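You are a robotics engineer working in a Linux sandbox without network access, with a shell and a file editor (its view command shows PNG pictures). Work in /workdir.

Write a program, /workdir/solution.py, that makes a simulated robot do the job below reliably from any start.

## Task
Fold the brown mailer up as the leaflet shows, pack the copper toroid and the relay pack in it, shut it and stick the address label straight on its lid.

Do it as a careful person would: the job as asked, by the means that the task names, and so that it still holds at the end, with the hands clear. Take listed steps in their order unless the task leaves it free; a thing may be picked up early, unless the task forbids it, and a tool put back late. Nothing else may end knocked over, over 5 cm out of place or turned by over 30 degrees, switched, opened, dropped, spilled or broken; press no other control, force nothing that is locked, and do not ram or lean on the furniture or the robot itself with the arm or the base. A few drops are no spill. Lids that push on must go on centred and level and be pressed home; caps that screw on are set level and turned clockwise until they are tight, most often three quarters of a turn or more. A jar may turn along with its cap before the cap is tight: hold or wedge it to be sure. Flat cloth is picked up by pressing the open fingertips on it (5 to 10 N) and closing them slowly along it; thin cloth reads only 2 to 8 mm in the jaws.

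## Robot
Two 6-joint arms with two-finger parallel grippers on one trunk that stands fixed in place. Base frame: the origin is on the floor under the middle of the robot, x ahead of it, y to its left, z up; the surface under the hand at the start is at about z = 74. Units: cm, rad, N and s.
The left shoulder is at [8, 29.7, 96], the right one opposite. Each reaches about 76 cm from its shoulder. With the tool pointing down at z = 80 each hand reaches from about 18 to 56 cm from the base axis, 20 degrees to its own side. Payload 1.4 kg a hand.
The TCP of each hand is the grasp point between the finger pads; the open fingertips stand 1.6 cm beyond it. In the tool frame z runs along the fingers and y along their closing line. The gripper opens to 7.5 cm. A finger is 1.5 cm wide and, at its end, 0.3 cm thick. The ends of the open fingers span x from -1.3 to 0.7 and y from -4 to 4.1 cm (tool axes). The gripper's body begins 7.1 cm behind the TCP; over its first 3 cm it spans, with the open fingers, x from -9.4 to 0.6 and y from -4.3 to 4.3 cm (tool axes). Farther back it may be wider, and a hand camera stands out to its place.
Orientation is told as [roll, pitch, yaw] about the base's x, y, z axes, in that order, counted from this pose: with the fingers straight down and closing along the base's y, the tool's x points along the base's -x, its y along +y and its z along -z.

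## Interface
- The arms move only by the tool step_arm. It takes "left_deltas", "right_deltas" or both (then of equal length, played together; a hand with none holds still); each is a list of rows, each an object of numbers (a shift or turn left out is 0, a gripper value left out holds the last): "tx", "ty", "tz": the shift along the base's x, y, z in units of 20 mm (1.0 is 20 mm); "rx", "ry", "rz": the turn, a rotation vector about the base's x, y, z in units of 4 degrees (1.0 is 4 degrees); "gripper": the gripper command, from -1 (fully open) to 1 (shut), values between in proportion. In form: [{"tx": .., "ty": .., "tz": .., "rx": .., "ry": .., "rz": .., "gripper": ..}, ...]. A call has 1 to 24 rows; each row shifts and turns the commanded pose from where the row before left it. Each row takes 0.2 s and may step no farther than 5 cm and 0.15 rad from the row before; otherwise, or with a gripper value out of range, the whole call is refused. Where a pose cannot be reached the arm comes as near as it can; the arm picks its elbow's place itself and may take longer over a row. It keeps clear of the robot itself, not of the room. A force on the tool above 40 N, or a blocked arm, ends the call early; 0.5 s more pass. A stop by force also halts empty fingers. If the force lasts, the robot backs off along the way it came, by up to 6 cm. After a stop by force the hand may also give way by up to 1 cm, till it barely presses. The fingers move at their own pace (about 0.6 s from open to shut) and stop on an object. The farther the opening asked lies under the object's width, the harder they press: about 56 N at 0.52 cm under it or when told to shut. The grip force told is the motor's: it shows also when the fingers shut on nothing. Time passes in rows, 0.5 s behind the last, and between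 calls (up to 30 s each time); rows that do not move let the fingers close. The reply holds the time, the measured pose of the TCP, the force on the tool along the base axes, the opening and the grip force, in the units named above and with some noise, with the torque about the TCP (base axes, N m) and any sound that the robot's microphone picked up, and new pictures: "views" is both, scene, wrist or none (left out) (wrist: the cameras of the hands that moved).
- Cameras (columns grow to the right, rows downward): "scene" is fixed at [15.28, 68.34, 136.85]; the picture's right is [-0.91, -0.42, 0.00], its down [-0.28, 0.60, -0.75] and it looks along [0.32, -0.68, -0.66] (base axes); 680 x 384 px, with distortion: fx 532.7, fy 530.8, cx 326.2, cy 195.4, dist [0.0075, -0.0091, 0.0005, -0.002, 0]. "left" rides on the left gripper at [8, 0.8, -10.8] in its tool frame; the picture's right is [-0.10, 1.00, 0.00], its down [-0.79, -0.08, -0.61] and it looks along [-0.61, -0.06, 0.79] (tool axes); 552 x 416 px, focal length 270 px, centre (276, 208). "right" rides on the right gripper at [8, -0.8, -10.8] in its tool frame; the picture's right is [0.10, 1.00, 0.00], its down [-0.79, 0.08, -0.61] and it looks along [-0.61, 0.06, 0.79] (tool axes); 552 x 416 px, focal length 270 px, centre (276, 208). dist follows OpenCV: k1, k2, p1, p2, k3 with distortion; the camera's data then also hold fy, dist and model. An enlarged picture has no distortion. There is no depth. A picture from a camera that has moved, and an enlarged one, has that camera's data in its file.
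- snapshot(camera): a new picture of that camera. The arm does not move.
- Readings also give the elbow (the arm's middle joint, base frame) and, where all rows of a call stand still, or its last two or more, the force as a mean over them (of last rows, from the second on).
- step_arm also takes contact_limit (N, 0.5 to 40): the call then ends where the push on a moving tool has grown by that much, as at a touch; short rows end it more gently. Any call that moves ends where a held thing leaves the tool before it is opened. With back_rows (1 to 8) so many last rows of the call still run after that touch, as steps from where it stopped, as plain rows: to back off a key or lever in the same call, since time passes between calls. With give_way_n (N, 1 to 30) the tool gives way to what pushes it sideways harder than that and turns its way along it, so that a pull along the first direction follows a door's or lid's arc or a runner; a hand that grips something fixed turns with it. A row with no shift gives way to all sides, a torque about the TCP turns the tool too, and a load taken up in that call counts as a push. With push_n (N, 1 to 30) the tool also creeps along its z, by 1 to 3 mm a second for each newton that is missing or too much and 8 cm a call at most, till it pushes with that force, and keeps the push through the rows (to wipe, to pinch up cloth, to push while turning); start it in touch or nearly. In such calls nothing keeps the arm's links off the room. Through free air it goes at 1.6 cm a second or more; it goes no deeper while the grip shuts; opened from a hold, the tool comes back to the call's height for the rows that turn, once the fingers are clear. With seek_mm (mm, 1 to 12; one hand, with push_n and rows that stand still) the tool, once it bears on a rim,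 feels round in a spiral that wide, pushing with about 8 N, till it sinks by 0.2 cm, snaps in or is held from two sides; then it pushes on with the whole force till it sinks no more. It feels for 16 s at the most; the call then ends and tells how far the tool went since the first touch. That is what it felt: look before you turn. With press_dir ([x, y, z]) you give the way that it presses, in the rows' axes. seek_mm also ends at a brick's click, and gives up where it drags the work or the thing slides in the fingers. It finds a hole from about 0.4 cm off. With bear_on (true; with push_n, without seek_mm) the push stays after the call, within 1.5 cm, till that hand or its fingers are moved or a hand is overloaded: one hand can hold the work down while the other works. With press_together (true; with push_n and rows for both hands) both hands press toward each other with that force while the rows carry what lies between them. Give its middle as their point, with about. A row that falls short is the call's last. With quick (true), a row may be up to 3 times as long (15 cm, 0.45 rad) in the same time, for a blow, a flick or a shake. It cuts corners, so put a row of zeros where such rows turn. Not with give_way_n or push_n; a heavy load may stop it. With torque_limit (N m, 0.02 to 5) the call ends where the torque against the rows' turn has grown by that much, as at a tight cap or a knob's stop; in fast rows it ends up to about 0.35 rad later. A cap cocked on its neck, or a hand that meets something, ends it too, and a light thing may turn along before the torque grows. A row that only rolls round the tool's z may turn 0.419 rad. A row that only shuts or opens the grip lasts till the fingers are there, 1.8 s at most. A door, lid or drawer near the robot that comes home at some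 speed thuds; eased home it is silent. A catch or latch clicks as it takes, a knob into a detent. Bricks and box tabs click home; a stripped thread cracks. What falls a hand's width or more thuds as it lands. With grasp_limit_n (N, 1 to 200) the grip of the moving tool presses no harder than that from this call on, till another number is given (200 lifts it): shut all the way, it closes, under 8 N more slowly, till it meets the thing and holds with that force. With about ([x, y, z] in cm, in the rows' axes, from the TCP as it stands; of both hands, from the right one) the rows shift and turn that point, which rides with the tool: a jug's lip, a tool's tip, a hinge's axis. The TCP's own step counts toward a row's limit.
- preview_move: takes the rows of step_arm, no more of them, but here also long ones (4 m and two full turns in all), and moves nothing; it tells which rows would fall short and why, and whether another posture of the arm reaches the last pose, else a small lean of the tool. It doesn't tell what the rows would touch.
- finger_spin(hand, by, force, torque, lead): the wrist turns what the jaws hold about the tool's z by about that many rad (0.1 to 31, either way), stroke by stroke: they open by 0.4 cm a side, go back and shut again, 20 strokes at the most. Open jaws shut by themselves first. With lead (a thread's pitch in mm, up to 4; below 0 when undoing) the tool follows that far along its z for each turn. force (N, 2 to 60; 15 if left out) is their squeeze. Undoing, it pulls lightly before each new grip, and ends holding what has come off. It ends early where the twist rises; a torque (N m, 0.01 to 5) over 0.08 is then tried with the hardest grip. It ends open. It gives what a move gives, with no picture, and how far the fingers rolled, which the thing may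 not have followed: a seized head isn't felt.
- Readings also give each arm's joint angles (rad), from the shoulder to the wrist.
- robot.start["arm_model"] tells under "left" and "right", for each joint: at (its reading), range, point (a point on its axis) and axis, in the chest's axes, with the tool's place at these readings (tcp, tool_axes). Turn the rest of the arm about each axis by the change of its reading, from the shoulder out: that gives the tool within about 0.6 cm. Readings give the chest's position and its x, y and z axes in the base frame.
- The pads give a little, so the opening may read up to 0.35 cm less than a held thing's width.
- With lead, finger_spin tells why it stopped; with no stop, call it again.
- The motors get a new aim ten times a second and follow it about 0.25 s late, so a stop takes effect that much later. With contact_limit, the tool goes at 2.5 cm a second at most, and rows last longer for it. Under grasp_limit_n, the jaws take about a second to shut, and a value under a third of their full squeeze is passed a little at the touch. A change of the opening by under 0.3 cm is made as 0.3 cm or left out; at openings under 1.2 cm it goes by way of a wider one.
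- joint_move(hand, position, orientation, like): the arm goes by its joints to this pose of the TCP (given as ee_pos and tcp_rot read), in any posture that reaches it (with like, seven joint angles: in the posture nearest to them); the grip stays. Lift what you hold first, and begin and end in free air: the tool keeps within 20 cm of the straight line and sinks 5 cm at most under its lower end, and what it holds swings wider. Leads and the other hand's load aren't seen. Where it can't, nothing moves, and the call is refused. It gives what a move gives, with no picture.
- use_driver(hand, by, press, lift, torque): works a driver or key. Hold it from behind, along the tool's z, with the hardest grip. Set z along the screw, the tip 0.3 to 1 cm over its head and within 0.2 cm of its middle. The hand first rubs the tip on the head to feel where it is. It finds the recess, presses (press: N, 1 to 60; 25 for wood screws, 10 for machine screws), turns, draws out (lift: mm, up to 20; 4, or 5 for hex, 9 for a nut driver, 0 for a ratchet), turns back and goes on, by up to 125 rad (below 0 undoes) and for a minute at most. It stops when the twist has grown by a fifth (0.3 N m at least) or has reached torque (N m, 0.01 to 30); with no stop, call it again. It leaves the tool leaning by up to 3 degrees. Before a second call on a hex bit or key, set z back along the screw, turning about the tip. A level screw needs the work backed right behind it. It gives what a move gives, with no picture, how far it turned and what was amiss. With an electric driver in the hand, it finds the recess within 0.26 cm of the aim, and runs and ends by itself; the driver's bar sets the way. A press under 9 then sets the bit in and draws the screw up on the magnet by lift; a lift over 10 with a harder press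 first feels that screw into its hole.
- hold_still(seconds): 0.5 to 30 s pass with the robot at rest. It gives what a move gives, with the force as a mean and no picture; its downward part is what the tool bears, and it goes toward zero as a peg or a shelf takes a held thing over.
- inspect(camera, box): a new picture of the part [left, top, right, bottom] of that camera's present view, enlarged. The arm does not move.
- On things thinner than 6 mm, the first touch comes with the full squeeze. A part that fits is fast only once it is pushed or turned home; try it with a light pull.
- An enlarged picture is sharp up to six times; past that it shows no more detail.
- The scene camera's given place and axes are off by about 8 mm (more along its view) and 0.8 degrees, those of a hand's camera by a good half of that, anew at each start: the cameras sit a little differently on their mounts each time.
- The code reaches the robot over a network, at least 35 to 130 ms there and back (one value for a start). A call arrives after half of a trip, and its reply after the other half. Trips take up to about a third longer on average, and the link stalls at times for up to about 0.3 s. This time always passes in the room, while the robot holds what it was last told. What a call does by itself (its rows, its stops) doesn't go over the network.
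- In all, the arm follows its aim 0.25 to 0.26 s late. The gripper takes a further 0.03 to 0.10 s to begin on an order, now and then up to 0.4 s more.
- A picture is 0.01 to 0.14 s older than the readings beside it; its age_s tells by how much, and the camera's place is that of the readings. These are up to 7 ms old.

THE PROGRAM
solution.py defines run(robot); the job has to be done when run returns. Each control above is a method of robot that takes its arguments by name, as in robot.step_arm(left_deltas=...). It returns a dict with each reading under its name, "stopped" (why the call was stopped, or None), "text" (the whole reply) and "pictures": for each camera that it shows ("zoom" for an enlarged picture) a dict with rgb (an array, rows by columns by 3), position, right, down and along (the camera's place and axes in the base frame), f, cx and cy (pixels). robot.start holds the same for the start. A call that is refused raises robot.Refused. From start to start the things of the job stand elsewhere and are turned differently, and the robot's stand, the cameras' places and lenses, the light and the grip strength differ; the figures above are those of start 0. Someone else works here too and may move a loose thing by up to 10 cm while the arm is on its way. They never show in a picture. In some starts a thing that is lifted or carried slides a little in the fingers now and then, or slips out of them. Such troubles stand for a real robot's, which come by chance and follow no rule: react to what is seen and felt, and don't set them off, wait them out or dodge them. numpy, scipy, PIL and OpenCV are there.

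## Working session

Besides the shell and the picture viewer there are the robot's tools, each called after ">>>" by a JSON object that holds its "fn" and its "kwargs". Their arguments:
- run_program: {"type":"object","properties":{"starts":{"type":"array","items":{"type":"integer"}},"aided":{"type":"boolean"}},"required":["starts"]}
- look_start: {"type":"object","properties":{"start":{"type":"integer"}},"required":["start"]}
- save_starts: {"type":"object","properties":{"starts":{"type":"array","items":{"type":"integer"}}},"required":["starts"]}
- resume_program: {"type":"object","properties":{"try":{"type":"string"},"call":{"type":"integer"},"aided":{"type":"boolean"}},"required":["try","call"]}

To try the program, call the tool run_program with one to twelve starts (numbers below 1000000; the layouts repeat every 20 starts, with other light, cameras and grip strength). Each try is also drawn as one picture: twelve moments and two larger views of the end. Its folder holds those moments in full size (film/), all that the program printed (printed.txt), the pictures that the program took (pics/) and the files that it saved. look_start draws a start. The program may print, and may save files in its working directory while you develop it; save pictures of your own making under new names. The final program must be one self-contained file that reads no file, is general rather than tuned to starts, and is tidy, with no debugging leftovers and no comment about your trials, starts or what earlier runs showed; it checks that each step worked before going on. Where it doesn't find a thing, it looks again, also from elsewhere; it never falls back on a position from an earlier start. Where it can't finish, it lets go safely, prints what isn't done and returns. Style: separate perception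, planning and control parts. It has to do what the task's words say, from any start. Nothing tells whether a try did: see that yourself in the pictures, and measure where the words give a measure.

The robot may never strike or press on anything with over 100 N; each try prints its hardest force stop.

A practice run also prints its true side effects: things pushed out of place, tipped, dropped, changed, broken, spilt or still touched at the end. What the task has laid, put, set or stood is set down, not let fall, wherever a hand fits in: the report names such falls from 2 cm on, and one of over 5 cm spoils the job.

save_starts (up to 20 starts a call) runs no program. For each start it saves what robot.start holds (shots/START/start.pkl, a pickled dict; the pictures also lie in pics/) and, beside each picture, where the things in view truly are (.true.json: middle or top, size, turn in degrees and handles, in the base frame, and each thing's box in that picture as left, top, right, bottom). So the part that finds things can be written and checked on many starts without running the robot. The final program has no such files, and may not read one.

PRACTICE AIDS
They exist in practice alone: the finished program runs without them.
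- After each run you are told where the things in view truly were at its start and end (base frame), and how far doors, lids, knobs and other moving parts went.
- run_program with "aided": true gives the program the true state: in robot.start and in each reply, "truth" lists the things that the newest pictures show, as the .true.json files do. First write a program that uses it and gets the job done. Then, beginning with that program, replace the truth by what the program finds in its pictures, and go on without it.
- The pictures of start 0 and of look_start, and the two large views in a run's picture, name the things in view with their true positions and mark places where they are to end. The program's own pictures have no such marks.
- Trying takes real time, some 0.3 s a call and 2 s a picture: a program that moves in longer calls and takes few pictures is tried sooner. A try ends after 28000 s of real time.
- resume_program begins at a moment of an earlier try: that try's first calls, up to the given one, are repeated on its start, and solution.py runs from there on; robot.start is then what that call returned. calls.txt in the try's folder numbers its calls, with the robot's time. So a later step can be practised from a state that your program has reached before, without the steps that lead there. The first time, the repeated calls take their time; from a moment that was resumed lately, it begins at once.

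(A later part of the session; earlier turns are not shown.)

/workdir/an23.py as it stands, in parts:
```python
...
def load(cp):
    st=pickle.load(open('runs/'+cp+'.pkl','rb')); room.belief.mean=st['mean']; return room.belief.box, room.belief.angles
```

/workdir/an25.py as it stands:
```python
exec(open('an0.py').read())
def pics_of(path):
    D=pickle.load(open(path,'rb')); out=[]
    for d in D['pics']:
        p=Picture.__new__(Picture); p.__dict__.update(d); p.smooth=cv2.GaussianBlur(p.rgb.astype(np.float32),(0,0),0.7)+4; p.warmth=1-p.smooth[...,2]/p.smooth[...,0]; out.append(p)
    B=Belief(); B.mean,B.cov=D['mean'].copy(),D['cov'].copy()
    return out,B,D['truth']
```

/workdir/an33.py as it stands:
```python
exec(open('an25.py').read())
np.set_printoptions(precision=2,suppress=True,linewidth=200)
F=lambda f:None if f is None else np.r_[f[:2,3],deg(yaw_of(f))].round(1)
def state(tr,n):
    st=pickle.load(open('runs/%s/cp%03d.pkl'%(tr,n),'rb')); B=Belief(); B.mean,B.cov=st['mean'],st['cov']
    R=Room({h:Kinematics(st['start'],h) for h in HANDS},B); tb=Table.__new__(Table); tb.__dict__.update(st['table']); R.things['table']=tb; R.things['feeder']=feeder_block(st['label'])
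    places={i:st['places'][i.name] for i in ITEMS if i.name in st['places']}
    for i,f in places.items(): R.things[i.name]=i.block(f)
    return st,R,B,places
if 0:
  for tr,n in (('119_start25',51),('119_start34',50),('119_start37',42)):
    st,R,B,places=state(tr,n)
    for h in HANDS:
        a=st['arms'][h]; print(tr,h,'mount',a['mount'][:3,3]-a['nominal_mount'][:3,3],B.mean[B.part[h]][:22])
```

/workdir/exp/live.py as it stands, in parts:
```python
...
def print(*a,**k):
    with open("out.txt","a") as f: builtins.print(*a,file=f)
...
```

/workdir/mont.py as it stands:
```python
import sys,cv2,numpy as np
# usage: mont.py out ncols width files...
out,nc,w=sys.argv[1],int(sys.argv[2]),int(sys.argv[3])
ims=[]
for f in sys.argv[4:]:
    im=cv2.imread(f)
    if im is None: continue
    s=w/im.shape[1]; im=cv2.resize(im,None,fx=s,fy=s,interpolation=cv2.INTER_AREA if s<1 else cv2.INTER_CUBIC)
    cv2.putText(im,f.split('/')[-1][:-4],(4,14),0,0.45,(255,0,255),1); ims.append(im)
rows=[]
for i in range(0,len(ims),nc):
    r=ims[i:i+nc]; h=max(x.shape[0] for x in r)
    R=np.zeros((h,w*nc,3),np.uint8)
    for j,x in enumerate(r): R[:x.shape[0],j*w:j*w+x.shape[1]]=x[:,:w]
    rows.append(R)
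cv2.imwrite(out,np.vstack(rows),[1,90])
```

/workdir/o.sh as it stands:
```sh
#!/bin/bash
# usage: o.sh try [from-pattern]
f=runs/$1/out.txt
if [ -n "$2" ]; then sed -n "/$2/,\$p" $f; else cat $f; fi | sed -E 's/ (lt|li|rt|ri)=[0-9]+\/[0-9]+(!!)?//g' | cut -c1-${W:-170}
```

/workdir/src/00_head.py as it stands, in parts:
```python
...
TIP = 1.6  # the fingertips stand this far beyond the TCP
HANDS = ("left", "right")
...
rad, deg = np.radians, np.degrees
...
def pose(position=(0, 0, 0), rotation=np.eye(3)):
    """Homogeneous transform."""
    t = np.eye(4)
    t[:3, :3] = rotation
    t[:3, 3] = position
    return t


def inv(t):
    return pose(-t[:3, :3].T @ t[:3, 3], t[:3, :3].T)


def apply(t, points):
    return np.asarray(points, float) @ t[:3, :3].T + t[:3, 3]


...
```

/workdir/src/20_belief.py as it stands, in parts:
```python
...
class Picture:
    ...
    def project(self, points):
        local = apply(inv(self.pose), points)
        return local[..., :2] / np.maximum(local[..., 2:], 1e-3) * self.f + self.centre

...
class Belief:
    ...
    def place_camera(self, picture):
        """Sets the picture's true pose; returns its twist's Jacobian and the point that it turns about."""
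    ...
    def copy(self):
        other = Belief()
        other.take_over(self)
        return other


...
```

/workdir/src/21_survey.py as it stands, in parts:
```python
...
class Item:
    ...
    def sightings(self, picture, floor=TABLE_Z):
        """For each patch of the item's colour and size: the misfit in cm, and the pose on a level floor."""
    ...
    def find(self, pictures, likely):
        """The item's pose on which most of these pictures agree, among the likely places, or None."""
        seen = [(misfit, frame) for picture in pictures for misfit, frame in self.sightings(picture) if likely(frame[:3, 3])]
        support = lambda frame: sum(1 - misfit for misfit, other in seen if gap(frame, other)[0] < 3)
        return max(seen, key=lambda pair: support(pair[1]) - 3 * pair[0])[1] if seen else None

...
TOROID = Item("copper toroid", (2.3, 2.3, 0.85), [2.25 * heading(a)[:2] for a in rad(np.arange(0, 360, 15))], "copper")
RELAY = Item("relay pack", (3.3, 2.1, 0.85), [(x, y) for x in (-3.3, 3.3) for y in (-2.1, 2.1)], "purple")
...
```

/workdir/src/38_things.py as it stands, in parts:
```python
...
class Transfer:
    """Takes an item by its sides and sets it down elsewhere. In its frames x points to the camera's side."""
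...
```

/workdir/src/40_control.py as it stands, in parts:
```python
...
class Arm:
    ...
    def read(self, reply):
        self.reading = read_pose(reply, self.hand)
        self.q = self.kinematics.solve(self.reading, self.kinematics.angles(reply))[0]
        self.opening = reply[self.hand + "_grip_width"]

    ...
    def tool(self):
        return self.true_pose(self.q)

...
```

```bash
cd /workdir; ./o.sh 123_start34 "TASK right wing" | grep -v "look\[" | cut -c1-200
```

```text
TASK right wing call 561 t 950 real 64 cpu 4
     gripped[570] r tip [11.6  4.7 10.5] w 0.21 f [-3.4, -2.9, 2.7]  
     at[571] r tip [ 8.8  0.8 10.8] w 0.21 f [-3.9, -5.7, -0.6] angles [88.3 -0.3 75. ] lag [-0.   0.2  0.2] more [-0.   0.2  0.2] 
     at[572] r tip [ 3.8  2.4 10.7] w 0.23 f [-14.1, -10.2, -2.9] angles [ 88.3  -0.3 152. ] lag [0.4 0.7 0.2] more [0.4 1.  0.4] 
     pushed[573] r tip [ 3.8  2.4 10.7] w 0.23 f [-14.1, -10.2, -2.9]  
  obs[581] box [ 37.5   0.4 -95. ] err [-0.6  0.   0. ] tuck=-4/-3 rg=90/89
TASK left wing call 581 t 1012 real 153 cpu 6
     gripped[590] l tip [-11.8   5.1  11. ] w 0.21 f [0.5, 1.2, 4.6]  
     at[591] l tip [-8.7  0.9 11.2] w 0.21 f [-7.0, 6.3, 1.1] angles [88.9 -0.9 75. ] lag [-0.1  0.1 -0.2] more [-0.1  0.1 -0.3] 
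     at[592] l tip [-3.7  2.7 11.1] w 0.21 f [-9.0, 5.9, -0.7] angles [ 88.9  -0.9 152. ] lag [-0.5  0.2 -0.2] more [-0.7  0.4 -0.5] 
     pushed[593] l tip [-3.7  2.7 11.1] w 0.21 f [-9.0, 5.9, -0.7]  
  obs[601] box [ 37.7   0.7 -95.9] err [-0.6  0.   0.1] tuck=-4/-3 lg=90/95!! rg=90/90
TASK tuck call 601 t 1076 real 239 cpu 9
     gripped[611] l tip [-5.8  5.1 16.5] w 0.23 f [1.2, 2.4, 2.3]  
     at[612] l tip [-5.6  8.9 15.4] w 0.23 f [7.0, 1.1, 1.4] angles [19.6 -2.8 45. ] lag [-0.1  0.3 -0. ] more [0. 0. 0.] 
     at[613] l tip [-5.4  9.7 13.5] w 0.21 f [-3.5, 3.7, 5.9] angles [ 28  -4 109] lag [-0.3  0.1 -0.6] more [0. 0. 0.] 
     pushed[614] l tip [-5.4  9.7 13.5] w 0.21 f [-3.5, 3.7, 5.9]  
  obs[622] box [ 38.1  -0.1 -95. ] err [-0.6  0.1  0. ] tuck=59/62 lg=89/94 rg=90/90
TASK lid call 622 t 1136 real 327 cpu 11
     wedged[629] l tip [-0.3  1.4 12.2] w 4.50 f [10.6, -3.2, 3.4]  tuck=103 front=89 lid=13 lg=89 rg=90 back=91
     kept[633] l tip [-0.6  0.2 11.6] w 4.50 f [-3.5, 0.7, -1.5] lag [ 0.1  0.3 -0.2] more [-0.1  1.8 -0.2] 
     kept[634] l tip [-0.6 -0.  11. ] w 4.45 f [8.0, -3.8, 3.2] lag [ 0.1 -0.  -0.1] more [ 0.1  1.8 -0.3] 
     kept[635] l tip [-0.6 -0.5 10.5] w 4.45 f [5.8, -2.7, 3.2] lag [ 0.1 -0.  -0.2] more [ 0.1  1.7 -0.6] 
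     kept[637] l tip [-0.5 -0.7  9.9] w 4.39 f [5.3, -0.9, 4.4] lag [-0.  -0.3 -0.2] more [ 0.1  0.9 -1.2] 
     kept[638] l tip [-0.5 -1.   9.5] w 4.39 f [6.7, -2.9, 3.9] lag [-0.  -0.2 -0.2] more [ 0.1  0.6 -1.4] 
     leaned[638] l tip [-0.5 -1.   9.5] w 4.39 f [6.7, -2.9, 3.9]  tuck=122 front=89 lid=32 lg=89 rg=90 back=91
     kept[641] l tip [-0.5 -1.3  8.9] w 3.95 f [4.3, -3.2, 1.2] lag [-0.  -0.2 -0.3] more [-0.  -0.2 -0.3] 
     kept[642] l tip [-0.5 -1.5  8.3] w 3.70 f [5.0, -2.3, 1.9] lag [-0.1 -0.  -0.3] more [-0.1 -0.3 -0.7] 
     kept[644] l tip [-0.5 -1.7  7.8] w 3.72 f [0.6, 1.1, 8.6] lag [-0.1 -0.1 -0.3] more [-0.2 -0.8 -1.6] 
     kept[645] l tip [-0.5 -2.4  6.7] w 3.72 f [-0.5, -0.8, 8.5] lag [-0.   0.2  0.3] more [-0.2 -0.5 -1.3] 
     led[645] l tip [-0.5 -2.4  6.7] w 3.72 f [-0.5, -0.8, 8.5]  tuck=127 lid=68 front=89 lg=89 rg=90 back=91
     pressed[647] l tip [-0.8 -3.9  6.5] w 6.35 f [1.8, -0.3, 17.8]  lid=77 tuck=99 front=89 lg=89 rg=90 back=91
  obs[655] box [ 37.8   0.1 -95.9] err [-0.6  0.   0.1] lid=74/76 tuck=101/86!! lg=89/89 rg=90/90
TASK lid call 655 t 1207 real 401 cpu 13
lid: there is no room for the hands
     trouble: rg=90 lg=89 tuck=101 lid=74 front=89 ['shut', 'stroke', 'prepare']
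  obs[660] box [ 37.8   0.1 -95.9] err [-0.6  0.   0.1] front=89/92 lid=74/76 tuck=101/85!! lg=89/89 rg=90/90
TASK lid call 660 t 1238 real 465 cpu 61
lid: there is no room for the hands
     trouble: rg=90 lg=89 tuck=101 lid=74 front=89 ['shut', 'stroke', 'prepare']
  obs[665] box [ 37.8   0.1 -95.9] err [-0.6  0.   0.1] front=89/92 lid=74/76 tuck=101/84!! lg=89/89 rg=90/90
TASK lid call 665 t 1269 real 527 cpu 108
lid: there is no room for the hands
     trouble: rg=90 lg=89 tuck=101 lid=74 front=89 ['shut', 'stroke', 'prepare']
  obs[670] box [ 37.8   0.1 -95.9] err [-0.6  0.   0.1] front=89/92 lid=74/76 tuck=101/85!! lg=89/89 rg=90/90
TASK lid call 670 t 1300 real 590 cpu 156
lid: there is no room for the hands
     trouble: rg=90 lg=89 tuck=101 lid=74 front=89 ['shut', 'stroke', 'prepare']
  obs[675] box [ 37.8   0.1 -95.9] err [-0.6  0.   0.1] front=89/92 lid=74/76 tuck=101/84!! lg=89/89 rg=90/90
TASK lid call 675 t 1332 real 654 cpu 204
lid: there is no room for the hands
     trouble: rg=90 lg=89 tuck=101 lid=74 front=89 ['shut', 'stroke', 'prepare']
  obs[680] box [ 37.8   0.1 -95.9] err [-0.6  0.   0.1] front=89/92 lid=74/76 tuck=101/85!! lg=89/89 rg=90/90
TASK lid call 680 t 1363 real 719 cpu 255
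Not done: lid: it did not work out in several tries
     trouble: rg=90 lg=89 tuck=101 lid=74 front=89 ['work']
```

```bash
cd /workdir; d=runs/123_start34; ls $d | grep -E "wedged|leaned|led|pressed|655"; python3 mont.py v/a.jpg 3 520 $d/s*_wedged.jpg $d/s*_leaned.jpg $d/s*_led.jpg $d/s*_pressed.jpg $d/s655_obs_left.jpg $d/s655_obs_right.jpg
```

```text
cp655.pkl
k655_obs.pkl
s630_wedged.jpg
s639_leaned.jpg
s646_led.jpg
s648_pressed.jpg
s655_obs_left.jpg
s655_obs_right.jpg
s655_obs_scene.jpg
```

View /workdir/v/a.jpg

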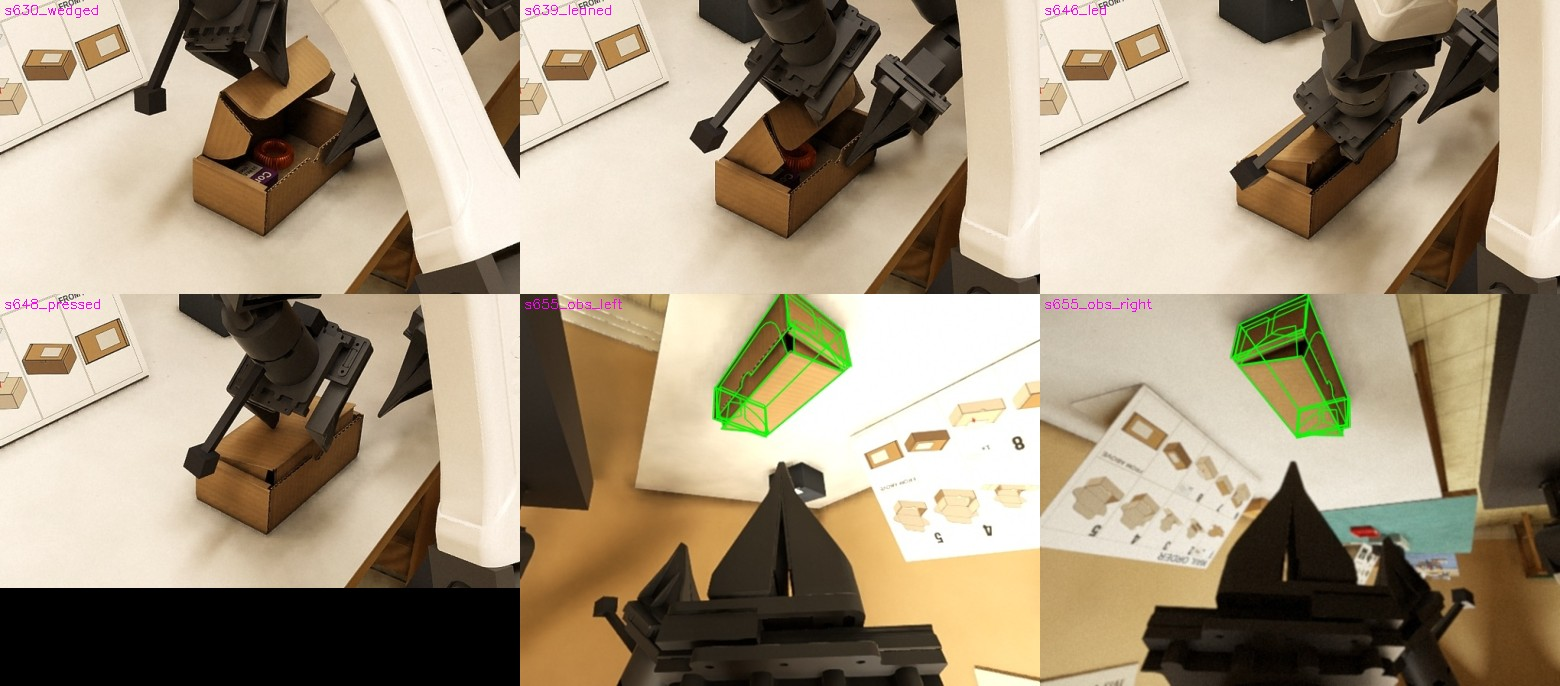

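```bash
cd /workdir; ./o.sh 123_start34 | grep -E "contents|set down|taken|item" | cut -c1-220; cat src/10_mailer.py | sed -n 1,60p; python3 - <<'E'
import pickle,glob
import numpy as np
for f in sorted(glob.glob('runs/123_start34/k*.pkl')):
    T=pickle.load(open(f,'rb'))['truth']; m=T.get('brown mailer')
    if not m: continue
    y=np.radians(m['yaw']); R=np.array([[np.cos(y),np.sin(y)],[-np.sin(y),np.cos(y)]])
    s=''
    for n in('relay pack','copper toroid'):
        if n in T: s+=' %s %s z%.1f yaw %d tilt %s'%(n[:5],(R@(np.array(T[n]['centre'][:2])-m['centre'][:2])).round(2),T[n]['centre'][2],T[n]['yaw']-m['yaw'],T[n]['tilt'])
    print(f[-16:],s)
E
```

```text
  item relay pack True [36.7 34.7  1.6] [37.0, 34.7, 74.8] -179.0
     taken[523] l tip [-35.   -3.8   0.6] w 4.14 f [-5.1, -0.4, 1.6]  
     set down[529] l tip [-2.9  1.   1.2] w 4.14 f [-7.7, 3.5, 2.9]  
  contents ['relay pack'] [(array([-4.29,  1.45,  1.1 ]), 0), (array([-27.55,   7.65,   0.78]), 0)]
  item copper toroid True [48.  26.3  0. ] [48.5, 26.3, 74.8] 20.0
     taken[546] l tip [-27.3   8.    0.6] w 4.39 f [-6.7, 0.4, 2.4]  
     set down[553] l tip [3.6 1.1 1.2] w 4.39 f [-7.7, 7.1, 2.2]  
  contents ['relay pack', 'copper toroid'] [(array([-4.21,  1.5 ,  1.09]), 0), (array([2.64, 1.27, 1.1 ]), 0)]
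# ---------------------------------------------------------------- the mailer's shape
# Its frame: origin under the middle of the base, x to the right, y to the back, z up.

CARD = 0.15
HALF_LENGTH, HALF_WIDTH, HEIGHT = 8.83, 4.55, 5.62
SIDES = {"left": -1, "right": 1}


def _mirrored(half):
    return half + [(-u, v) for u, v in reversed(half)]


def _panels():
    """name: (parent, point on the hinge, hinge axis, outline when flat)."""
    notch = [(1.1 * math.cos(a), -10.2 + 1.1 * math.sin(a)) for a in rad([0, 25, 50, 77])]
    tuck = [(5.07 + 2.2 * math.cos(a), 21.82 + 2.2 * math.sin(a)) for a in rad([0, 22.5, 45, 67.5, 90])]
    panels = {
        "base": (None, (0, 0), X, _mirrored([(8.83, -4.55), (8.83, 4.55)])),
        "front": ("base", (0, -4.55), -X, _mirrored(notch[::-1] + [(8.6, -10.2), (8.6, -4.55)])),
        "back": ("base", (0, 4.55), X, _mirrored([(8.6, 4.55), (8.6, 10.17)])),
        "lid": ("back", (0, 10.17), X, _mirrored([(7.8, 10.17), (7.8, 18.98)])),
        "tuck": ("lid", (0, 18.88), X, _mirrored([(7.27, 18.88)] + tuck)),
    }
    ear = [(8.5, 4.9), (12.25, 4.9), (12.66, 5.3), (12.66, 8.39), (10.2, 9.85), (8.5, 9.97)]
    wing = [(7.7, 10.45), (8.6, 10.6), (9.6, 11.08), (10.64, 11.92), (11.6, 13.0), (12.44, 14.2), (12.44, 16.62),
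            (7.7, 18.42)]
    for side, s in SIDES.items():
        def add(name, parent, outline, hinge):
            points = [(s * u, v) for u, v in outline]
            panels[side + " " + name] = (parent, (s * hinge, 0), -s * Y, points[::s])
        add("outer", "base", [(8.83, -4.72), (14.52, -4.72), (14.52, 4.72), (8.83, 4.72)], 8.83)
        add("top", side + " outer", [(14.44, -4.3), (15.11, -4.3), (15.11, 4.3), (14.44, 4.3)], 14.44)
        add("inner", side + " top", [(15.11, -4.28), (20.58, -4.02), (20.58, 4.02), (15.11, 4.28)], 15.11)
        add("back ear", "back", ear, 8.5)
        add("front ear", "front", [(u, -v) for u, v in reversed(ear)], 8.5)
        add("wing", "lid", wing, 7.7)
    return {name: (parent, vec(*hinge, CARD / 2), axis, np.array([(u, v, CARD / 2) for u, v in outline]))
            for name, (parent, hinge, axis, outline) in panels.items()}


PANELS = _panels()
PANEL_NAMES = list(PANELS)
HINGES = PANEL_NAMES[1:]


def tilted(angle):
    """The mailer's pose when it is tilted about its back edge."""
    return turn_about(HALF_WIDTH * Y, -angle * X)


def panel_poses(angles):
    """For each panel, the transform from the flat blank to its place at these hinge angles and this tilt."""
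    poses = {"base": tilted(angles.get("tilt", 0.0))}
    for name in HINGES:
        parent, point, axis, _ = PANELS[name]
        angle = angles.get(name, 0.0)
        poses[name] = poses[parent] @ turn_about(point, axis * angle) if angle else poses[parent]
    return poses


34/k517_item.pkl  relay [-35.05  -4.76] z74.8 yaw -85 tilt 0 coppe [-27.48   7.3 ] z74.8 yaw 114 tilt 0
34/k526_look.pkl  relay [-4.76 -0.73] z83.0 yaw 179 tilt 13 coppe [-27.48   7.3 ] z74.8 yaw 114 tilt 0
533_contents.pkl  relay [-4.12  1.15] z75.1 yaw 178 tilt 0 coppe [-27.43   7.14] z74.8 yaw 115 tilt 0
t34/k537_obs.pkl  relay [-4.12  1.15] z75.1 yaw 178 tilt 0 coppe [-27.43   7.14] z74.8 yaw 115 tilt 0
34/k541_item.pkl  relay [-4.12  1.15] z75.1 yaw 178 tilt 0 coppe [-27.43   7.14] z74.8 yaw 115 tilt 0
34/k549_look.pkl  relay [-4.12  1.15] z75.1 yaw 178 tilt 0 coppe [ 2.31 -1.2 ] z82.6 yaw 20 tilt 13
557_contents.pkl  relay [-4.13  1.07] z75.1 yaw 178 tilt 0 coppe [2.71 0.99] z75.1 yaw 21 tilt 0
t34/k561_obs.pkl  relay [-4.13  1.07] z75.1 yaw 178 tilt 0 coppe [2.71 0.99] z75.1 yaw 21 tilt 0
34/k565_look.pkl  relay [-4.15  1.17] z75.1 yaw 178 tilt 0 coppe [2.71 0.99] z75.1 yaw 21 tilt 0
34/k568_look.pkl  relay [-4.24  1.16] z75.1 yaw 179 tilt 0 coppe [2.6  1.08] z75.1 yaw 21 tilt 0
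t34/k581_obs.pkl  relay [-4.12  1.15] z75.1 yaw 178 tilt 0 coppe [2.62 1.03] z75.1 yaw 21 tilt 0
34/k585_look.pkl  relay [-4.12  1.15] z75.1 yaw 178 tilt 0 coppe [2.62 1.03] z75.1 yaw 21 tilt 0
34/k588_look.pkl  relay [-4.17  1.1 ] z75.2 yaw 179 tilt 0 coppe [2.59 1.02] z75.2 yaw 21 tilt 0
t34/k601_obs.pkl  relay [-4.13  1.07] z75.1 yaw 179 tilt 0 coppe [2.71 0.99] z75.1 yaw 20 tilt 0
34/k605_look.pkl  relay [-4.13  1.07] z75.1 yaw 179 tilt 0 coppe [2.71 0.99] z75.1 yaw 20 tilt 0
34/k609_look.pkl  relay [-4.25  0.99] z75.4 yaw 179 tilt 3 coppe [2.61 0.92] z75.4 yaw 20 tilt 3
t34/k622_obs.pkl  relay [-4.23  1.34] z75.1 yaw 178 tilt 0 coppe [2.52 2.23] z75.1 yaw 19 tilt 0
34/k624_look.pkl  relay [-4.23  1.34] z75.1 yaw 178 tilt 0 coppe [2.52 2.23] z75.1 yaw 19 tilt 0
34/k628_look.pkl  relay [-4.23  1.34] z75.1 yaw 178 tilt 0 coppe [2.52 2.23] z75.1 yaw 19 tilt 0
t34/k655_obs.pkl  relay [-4.37  1.35] z75.1 yaw 178 tilt 0 coppe [2.51 1.97] z75.1 yaw 18 tilt 0
t34/k660_obs.pkl  relay [-4.37  1.35] z75.1 yaw 178 tilt 0 coppe [2.51 1.97] z75.1 yaw 18 tilt 0
t34/k665_obs.pkl  relay [-4.37  1.35] z75.1 yaw 178 tilt 0 coppe [2.51 1.97] z75.1 yaw 18 tilt 0
t34/k670_obs.pkl  relay [-4.37  1.35] z75.1 yaw 178 tilt 0 coppe [2.51 1.97] z75.1 yaw 18 tilt 0
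t34/k675_obs.pkl  relay [-4.37  1.35] z75.1 yaw 178 tilt 0 coppe [2.51 1.97] z75.1 yaw 18 tilt 0
t34/k680_obs.pkl  relay [-4.37  1.35] z75.1 yaw 178 tilt 0 coppe [2.51 1.97] z75.1 yaw 18 tilt 0
```

```bash
cd /workdir; grep -n "class Item" -A75 src/21_survey.py; cat > an38.py <<'E'
exec(open('an33.py').read())
def ov(p,B,pts,name):
    B.place_camera(p); im=p.rgb[...,::-1].copy(); im=cv2.resize(im,None,fx=2,fy=2,interpolation=cv2.INTER_CUBIC)
    for P,c in pts:
        for q in p.project(P): cv2.circle(im,tuple(((q+.5)*2).astype(int)),2,c,-1)
    cv2.imwrite(name,im[100:700,200:900])
for k,it in (('k517_item',RELAY),('k526_look',RELAY),('k541_item',TOROID),('k549_look',TOROID)):
    pics,B,T=pics_of('runs/123_start34/%s.pkl'%k); p=pics[0]; B.place_camera(p); tool=p.pose@inv(p.mount)
    tips=apply(tool,[[x,s*p.opening/2,TIP] for x in(-.55,.6) for s in(-1,1)])
    if 'item' in k: f=it.find(pics,lambda q:True); pts=apply(f,it.hull); print(k,F(f),T[it.name]['centre'],'cam',p.pose[:3,3])
    else:
        tr=Transfer('left',it,np.eye(4),0,14); pts=apply(tool@inv(tr.grip),it.hull)
    ov(p,B,[(tips,(0,0,255)),(pts,(0,255,0))],'v/%s.jpg'%k)
E
python3 an38.py; python3 mont.py v/a.jpg 2 700 v/k517_item.jpg v/k526_look.jpg v/k541_item.jpg v/k549_look.jpg
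```

```text
46:class Item:
47-    """A thing to be packed: its name, its half sizes, the points of its hull and the name of its colour."""
48-
49-    def __init__(self, name, half, outline, colour):
50-        self.name, self.half, self.colour = name, vec(*half), colour
51-        self.hull = np.array([(x, y, z) for x, y in outline for z in (0, 2 * half[2])])
52-        self.round = half[0] == half[1]
53-
54-    def block(self, frame):
55-        return Block(frame @ pose(self.half * Z), self.half)
56-
57-    def sightings(self, picture, floor=TABLE_Z):
58-        """For each patch of the item's colour and size: the misfit in cm, and the pose on a level floor."""
59-        mask = getattr(picture.colours, self.colour).astype(np.uint8)
60-        scale = picture.f / np.linalg.norm(picture.on_level(picture.centre, floor) - picture.pose[:3, 3])
61-        count, labels = cv2.connectedComponents(cv2.dilate(mask, disc(min(0.35 * scale, 12))))
62-        directions = np.array([heading(angle)[:2] for angle in rad(np.arange(0, 360, 15))]).T
63-        found = []
64-        for index in np.flatnonzero(np.bincount((labels * mask).ravel(), minlength=count)[1:] > 25) + 1:
65-            pixels = np.argwhere((labels == index) & (mask > 0))[:, ::-1]
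66-            middle = picture.on_level(pixels.mean(0), floor + self.half[2])
67-            depth = apply(inv(picture.pose), middle)[2]
68-            if not 5 < depth < 130 or not 0.5 < np.ptp(pixels, axis=0).max() * depth / picture.f / (2 * self.half[0]) < 2.2:
69-                continue
70-            extent = (pixels @ directions).max(0)
71-            misses = lambda state: ((picture.project(apply(level(*state, floor), self.hull)) @ directions).max(0)
72-                                    - extent) * depth / picture.f
73-            fit = min((least_squares(misses, [*middle[:2], yaw], loss="soft_l1", f_scale=0.15)
74-                       for yaw in rad([0] if self.round else [0, 60, 120])), key=lambda fit: fit.cost)
75-            found.append((np.sqrt(np.mean(fit.fun ** 2)), level(*fit.x[:2], 0 if self.round else fit.x[2], floor)))
76-        return [(misfit, frame) for misfit, frame in found if misfit < 0.55]
77-
78-    def find(self, pictures, likely):
79-        """The item's pose on which most of these pictures agree, among the likely places, or None."""
80-        seen = [(misfit, frame) for picture in pictures for misfit, frame in self.sightings(picture) if likely(frame[:3, 3])]
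81-        support = lambda frame: sum(1 - misfit for misfit, other in seen if gap(frame, other)[0] < 3)
82-        return max(seen, key=lambda pair: support(pair[1]) - 3 * pair[0])[1] if seen else None
83-
84-    def lies_in(self, picture, box):
85-        """Whether a picture from above shows a good part of the item's top within the open mailer."""
86-        floor = patch((-8, 8), (-4.5, 4.5)) + 2 * self.half[2] * Z
87-        shown = sample(np.float32(getattr(picture.colours, self.colour)), picture.project(apply(box, floor))[None])
88-        return shown.sum() * (CELL / 2) ** 2 > 3
89-
90-
91-TOROID = Item("copper toroid", (2.3, 2.3, 0.85), [2.25 * heading(a)[:2] for a in rad(np.arange(0, 360, 15))], "copper")
92-RELAY = Item("relay pack", (3.3, 2.1, 0.85), [(x, y) for x in (-3.3, 3.3) for y in (-2.1, 2.1)], "purple")
93-
94-# The label's frame: x along its long side, y from its free edge into the feeder.
95-LABEL_HALF, LABEL_HEIGHT = vec(4, 2.6, 0), 7.6
96-
97-
98-def patch(x_range, y_range):
99-    return np.array([(x, y, 0.0) for x in np.arange(*x_range, CELL / 2) for y in np.arange(*y_range, CELL / 2)])
100-
101-
102-def feeder_block(label):
103-    return Block(label @ pose((0, 5.7, -3.8)), (6, 5.9, 3.75))
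104-
105-
106-def white_paper(picture, distance):
107-    """How bright the picture is, with fine print wiped out, for paper at this distance."""
108-    return cv2.morphologyEx(picture.smooth[..., 2], cv2.MORPH_CLOSE, disc(max(1, 0.3 * picture.f / distance)))
109-
110-
111-def find_label(pictures, edge):
112-    """The label's rough pose on its dark feeder beyond the table's near edge, or None."""
113-    sums = np.zeros((2, *TABLE_GRID.shape[:2]))
114-    for picture in pictures:
115-        colours = picture.colours
116-        white = cv2.morphologyEx(colours.pale.astype(np.uint8), cv2.MORPH_CLOSE, disc(2))
117-        clear = ~own_gripper(picture)
118-        sums += [from_above(picture, image * clear, LABEL_HEIGHT) for image in (white * 1.0 - (colours.dark & (white == 0)), 1)]
119-    top = np.vstack([patch((-5.5, 5.5), (3.2, 9)), patch((-5.7, -4.5), (0.3, 3.2)), patch((4.5, 5.7), (0.3, 3.2))])
120-    evidence = sums[0] / (sums[1] + 0.3) * (TABLE_GRID[..., 0] > edge + 3)
121-    frame, score = best_match(evidence, patch((-3.6, 3.6), (-2.2, 2.2)), top)
k517_item [36.7 34.7  1.6] [37.0, 34.7, 74.8] cam [24.79 35.74 91.22]
k541_item [48.  26.3  0. ] [48.5, 26.3, 74.8] cam [36.26 26.73 91.37]
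```

View /workdir/v/a.jpg

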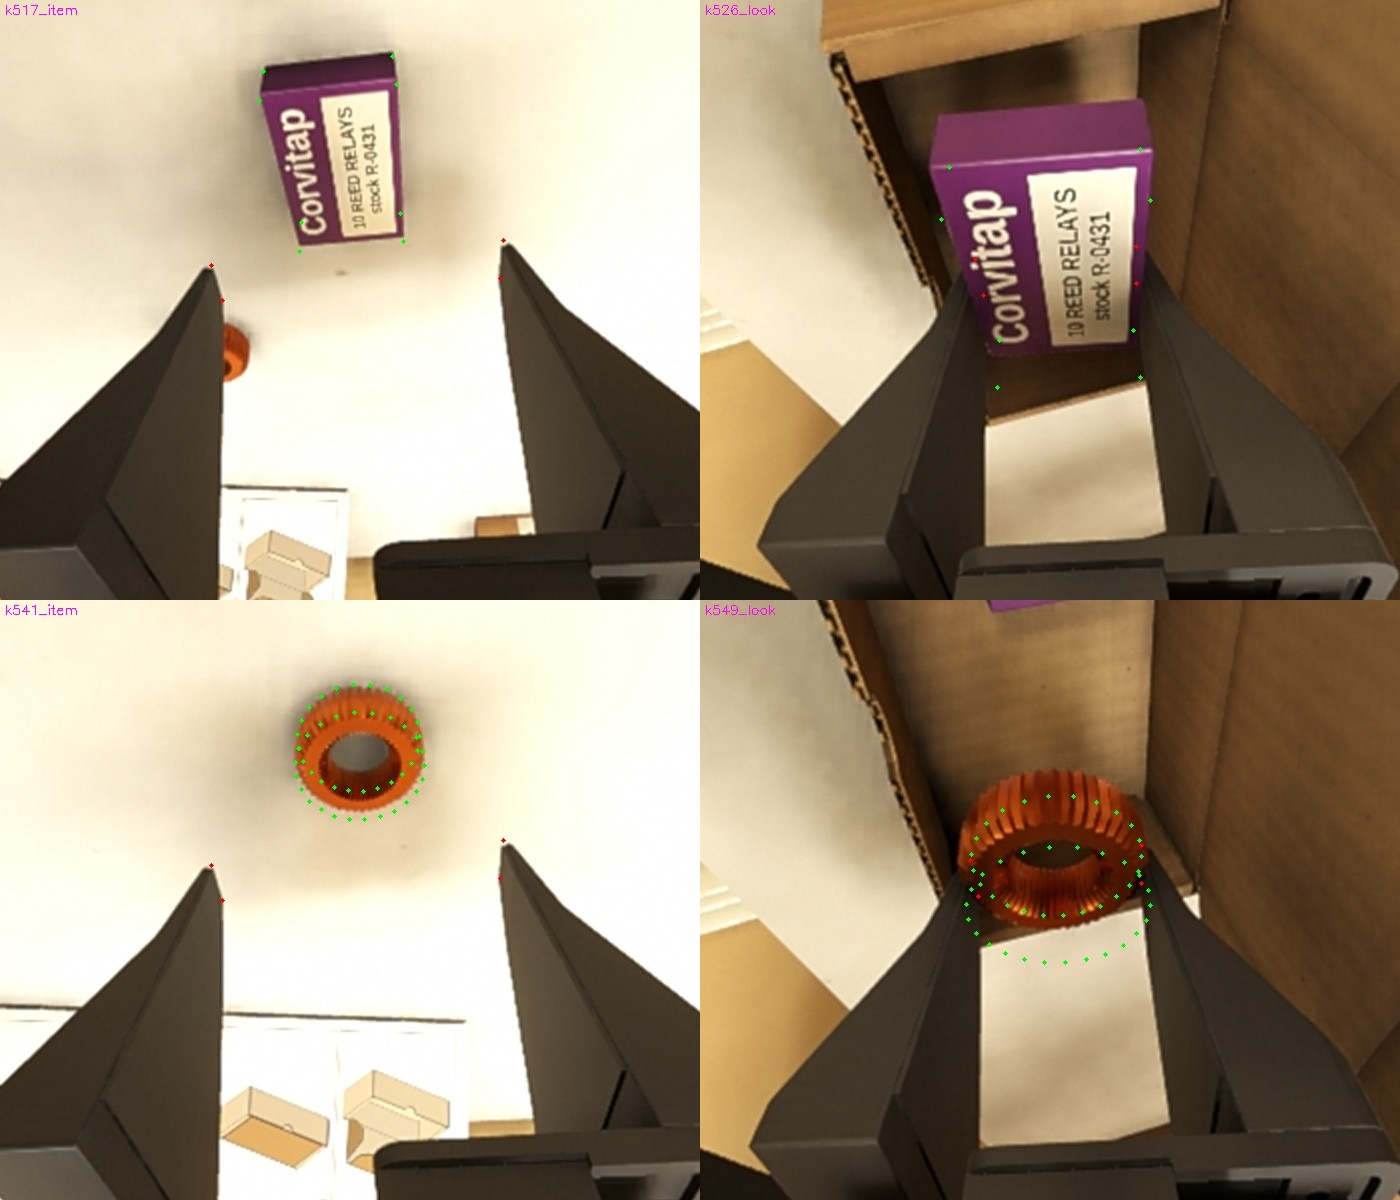

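```bash
cd /workdir; awk '$1>=515 && $1<=529' runs/123_start34/log.txt | cut -c1-100; cat > an38.py <<'E'
exec(open('an33.py').read())
st,R,Bx,places=state('119_start34',514)
for k,it in (('k517_item',RELAY),('k541_item',TOROID)):
    pics,B,T=pics_of('runs/123_start34/%s.pkl'%k); p=pics[0]; B.place_camera(p); tool=p.pose@inv(p.mount)
    f=it.find(pics,lambda q:True); print(k,F(B.box),F(f),'tool',tool[:3,3],tool[:3,2],'read',p.tool[:3,3],p.tool[:3,2],'item in box',apply(inv(B.box),f[:3,3]), 'mount',p.mount[:3,3])
    print('  item in tool',apply(inv(tool),f[:3,3]+0.85*Z))
    for s in (1,):
        mask=getattr(p.colours,it.colour)
        for floor in (73,73.5,74,74.5,75): print('   ',floor,[(round(m,3),F(fr)) for m,fr in it.sightings(p,floor)])
E
python3 an38.py
```

```text
515 879.3 l11r11 [35.84, 35.66, 83.0] w7.49 f[0.8, -0.3, 3.0] | [36.48, -29.43, 93.81] w0.00 f[-5.9,
516 880.3 l2 [35.62, 35.3, 82.96] w7.49 f[6.5, 1.9, -1.4] | [36.49, -29.44, 93.82] w0.00 f[-5.0, 0.7
518 881.8 l4 [36.79, 34.96, 78.52] w7.49 f[1.2, 1.3, 3.5] | [36.5, -29.45, 93.83] w0.00 f[-5.1, 0.1,
519 882.7 l2 [36.43, 34.55, 78.43] w7.49 f[5.2, 2.3, -2.5] | [36.51, -29.45, 93.83] w0.00 f[-4.0, 0.
520 883.7 l2 [36.28, 34.71, 78.43] w7.49 f[3.7, -1.2, -1.0] | [36.52, -29.45, 93.84] w0.00 f[-4.4, 0
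521 884.7 l2 [36.36, 34.51, 78.44] w7.49 f[3.2, 0.2, -1.9] | [36.53, -29.46, 93.84] w0.00 f[-4.7, 0.
522 886.2 l5 [37.95, 34.7, 76.05] w7.49 f[-4.3, -0.2, 2.8] | [36.53, -29.48, 93.83] w0.00 f[-4.0, 0.
523 889.4 l2 [38.03, 34.63, 75.98] w4.14 f[-5.1, -0.4, 1.6] | [36.56, -29.49, 93.85] w0.00 f[-4.2, 0
524 894.9 l24 [38.69, 9.0, 84.33] w4.14 f[-5.5, 5.6, -0.5] | [36.6, -29.49, 93.88] w0.00 f[-3.1, 0.5
525 896.5 l5 [38.48, 2.43, 84.56] w4.14 f[-5.4, 6.1, 0.5] | [36.61, -29.5, 93.89] w0.00 f[-4.1, 0.5,
527 897.8 l3 [38.73, 2.25, 84.47] w4.14 f[-4.7, 6.0, -0.3] | [36.62, -29.5, 93.89] w0.00 f[-3.2, 0.2
528 898.8 l2 [38.36, 2.06, 84.48] w4.14 f[4.4, -4.7, -1.6] | [36.63, -29.5, 93.9] w0.00 f[-3.2, 0.5,
529 901.4 l10 [40.26, 1.84, 77.14] w4.14 f[-7.7, 3.5, 2.9] | [36.64, -29.51, 93.91] w0.00 f[-2.5, 0.
k517_item [ 38.7  -0.6 -94.5] [36.7 34.7  1.6] tool [34.84 35.21 83.12] [ 0.25  0.   -0.97] read [35.62 35.3  82.96] [ 0.26  0.02 -0.97] item in box [-34.96  -4.72  -0.04] mount [  7.74   0.63 -10.32]
  item in tool [ 0.2  -0.54  8.48]
    73 [(np.float64(0.055), array([37.2, 34.6,  2.3]))]
    73.5 [(np.float64(0.131), array([37. , 34.6,  1.8]))]
    74 [(np.float64(0.218), array([36.7, 34.7,  1.6]))]
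    74.5 [(np.float64(0.306), array([36.5, 34.7,  1.5]))]
    75 [(np.float64(0.394), array([36.3, 34.7,  1.3]))]
k541_item [ 38.4  -0.4 -94.9] [48.  26.3  0. ] tool [46.29 26.11 83.26] [ 0.25 -0.   -0.97] read [47.14 25.91 83.32] [ 0.27  0.02 -0.96] item in box [-27.35   7.34  -0.03] mount [  7.74   0.63 -10.32]
  item in tool [0.42 0.16 8.57]
    73 [(np.float64(0.087), array([48.6, 26.2,  0. ]))]
    73.5 [(np.float64(0.133), array([48.3, 26.2,  0. ]))]
    74 [(np.float64(0.194), array([48. , 26.3,  0. ]))]
    74.5 [(np.float64(0.264), array([47.7, 26.3,  0. ]))]
    75 [(np.float64(0.334), array([47.5, 26.3,  0. ]))]
```

```bash
cd /workdir; cat > an38.py <<'E'
exec(open('an33.py').read())
import glob
for d in sorted(glob.glob('runs/119_*')+glob.glob('runs/123_*')):
    out={h:[] for h in HANDS}
    for f in sorted(glob.glob(d+'/cp*.pkl')):
        try: st=pickle.load(open(f,'rb'))
        except Exception: continue
        for h in HANDS:
            a=st['arms'][h]; e=deg(a['q']-a['aim']-a['trim'])*a['drive']; e[np.abs(a['drive'])<.99]=np.nan; out[h].append(e)
    for h in HANDS:
        if len(out[h])>7: print(d[5:],h[0],len(out[h]),np.nanmedian(out[h],0),'sd',np.nanstd(out[h],0))
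E
python3 an38.py 2>&1 | grep -v Warn
```

```text
119_start25 l 17 [0.07 0.29 0.2  0.62 0.46 0.21] sd [0.11 0.23 0.26 0.61 0.17 0.1 ]
119_start25 r 17 [0.01 0.76 0.28 1.85 0.53 0.51] sd [0.28 0.59 0.64 1.19 1.57 1.43]
119_start34 l 28 [0.14 0.13 0.05 0.26 0.39 0.3 ] sd [0.35 0.32 0.36 0.37 0.23 0.28]
119_start34 r 28 [0.2  0.21 0.27 0.35 0.3  0.13] sd [0.45 0.24 0.22 0.4  0.28 0.33]
119_start37 l 23 [0.01 0.89 1.47 1.   0.24 0.3 ] sd [0.3  0.55 1.14 1.46 0.85 0.89]
119_start37 r 23 [-0.14  0.57 -0.01  0.94  0.69  0.23] sd [0.34 0.59 0.28 0.71 0.51 0.56]
123_start34 l 12 [0.25 0.16 0.15 0.09 0.58 0.28] sd [0.51 0.21 0.33 0.3  0.15 0.29]
123_start34 r 12 [ 0.51 -0.2   0.23  0.35  0.74  0.71] sd [0.54 0.21 0.48 0.4  0.23 0.52]
```

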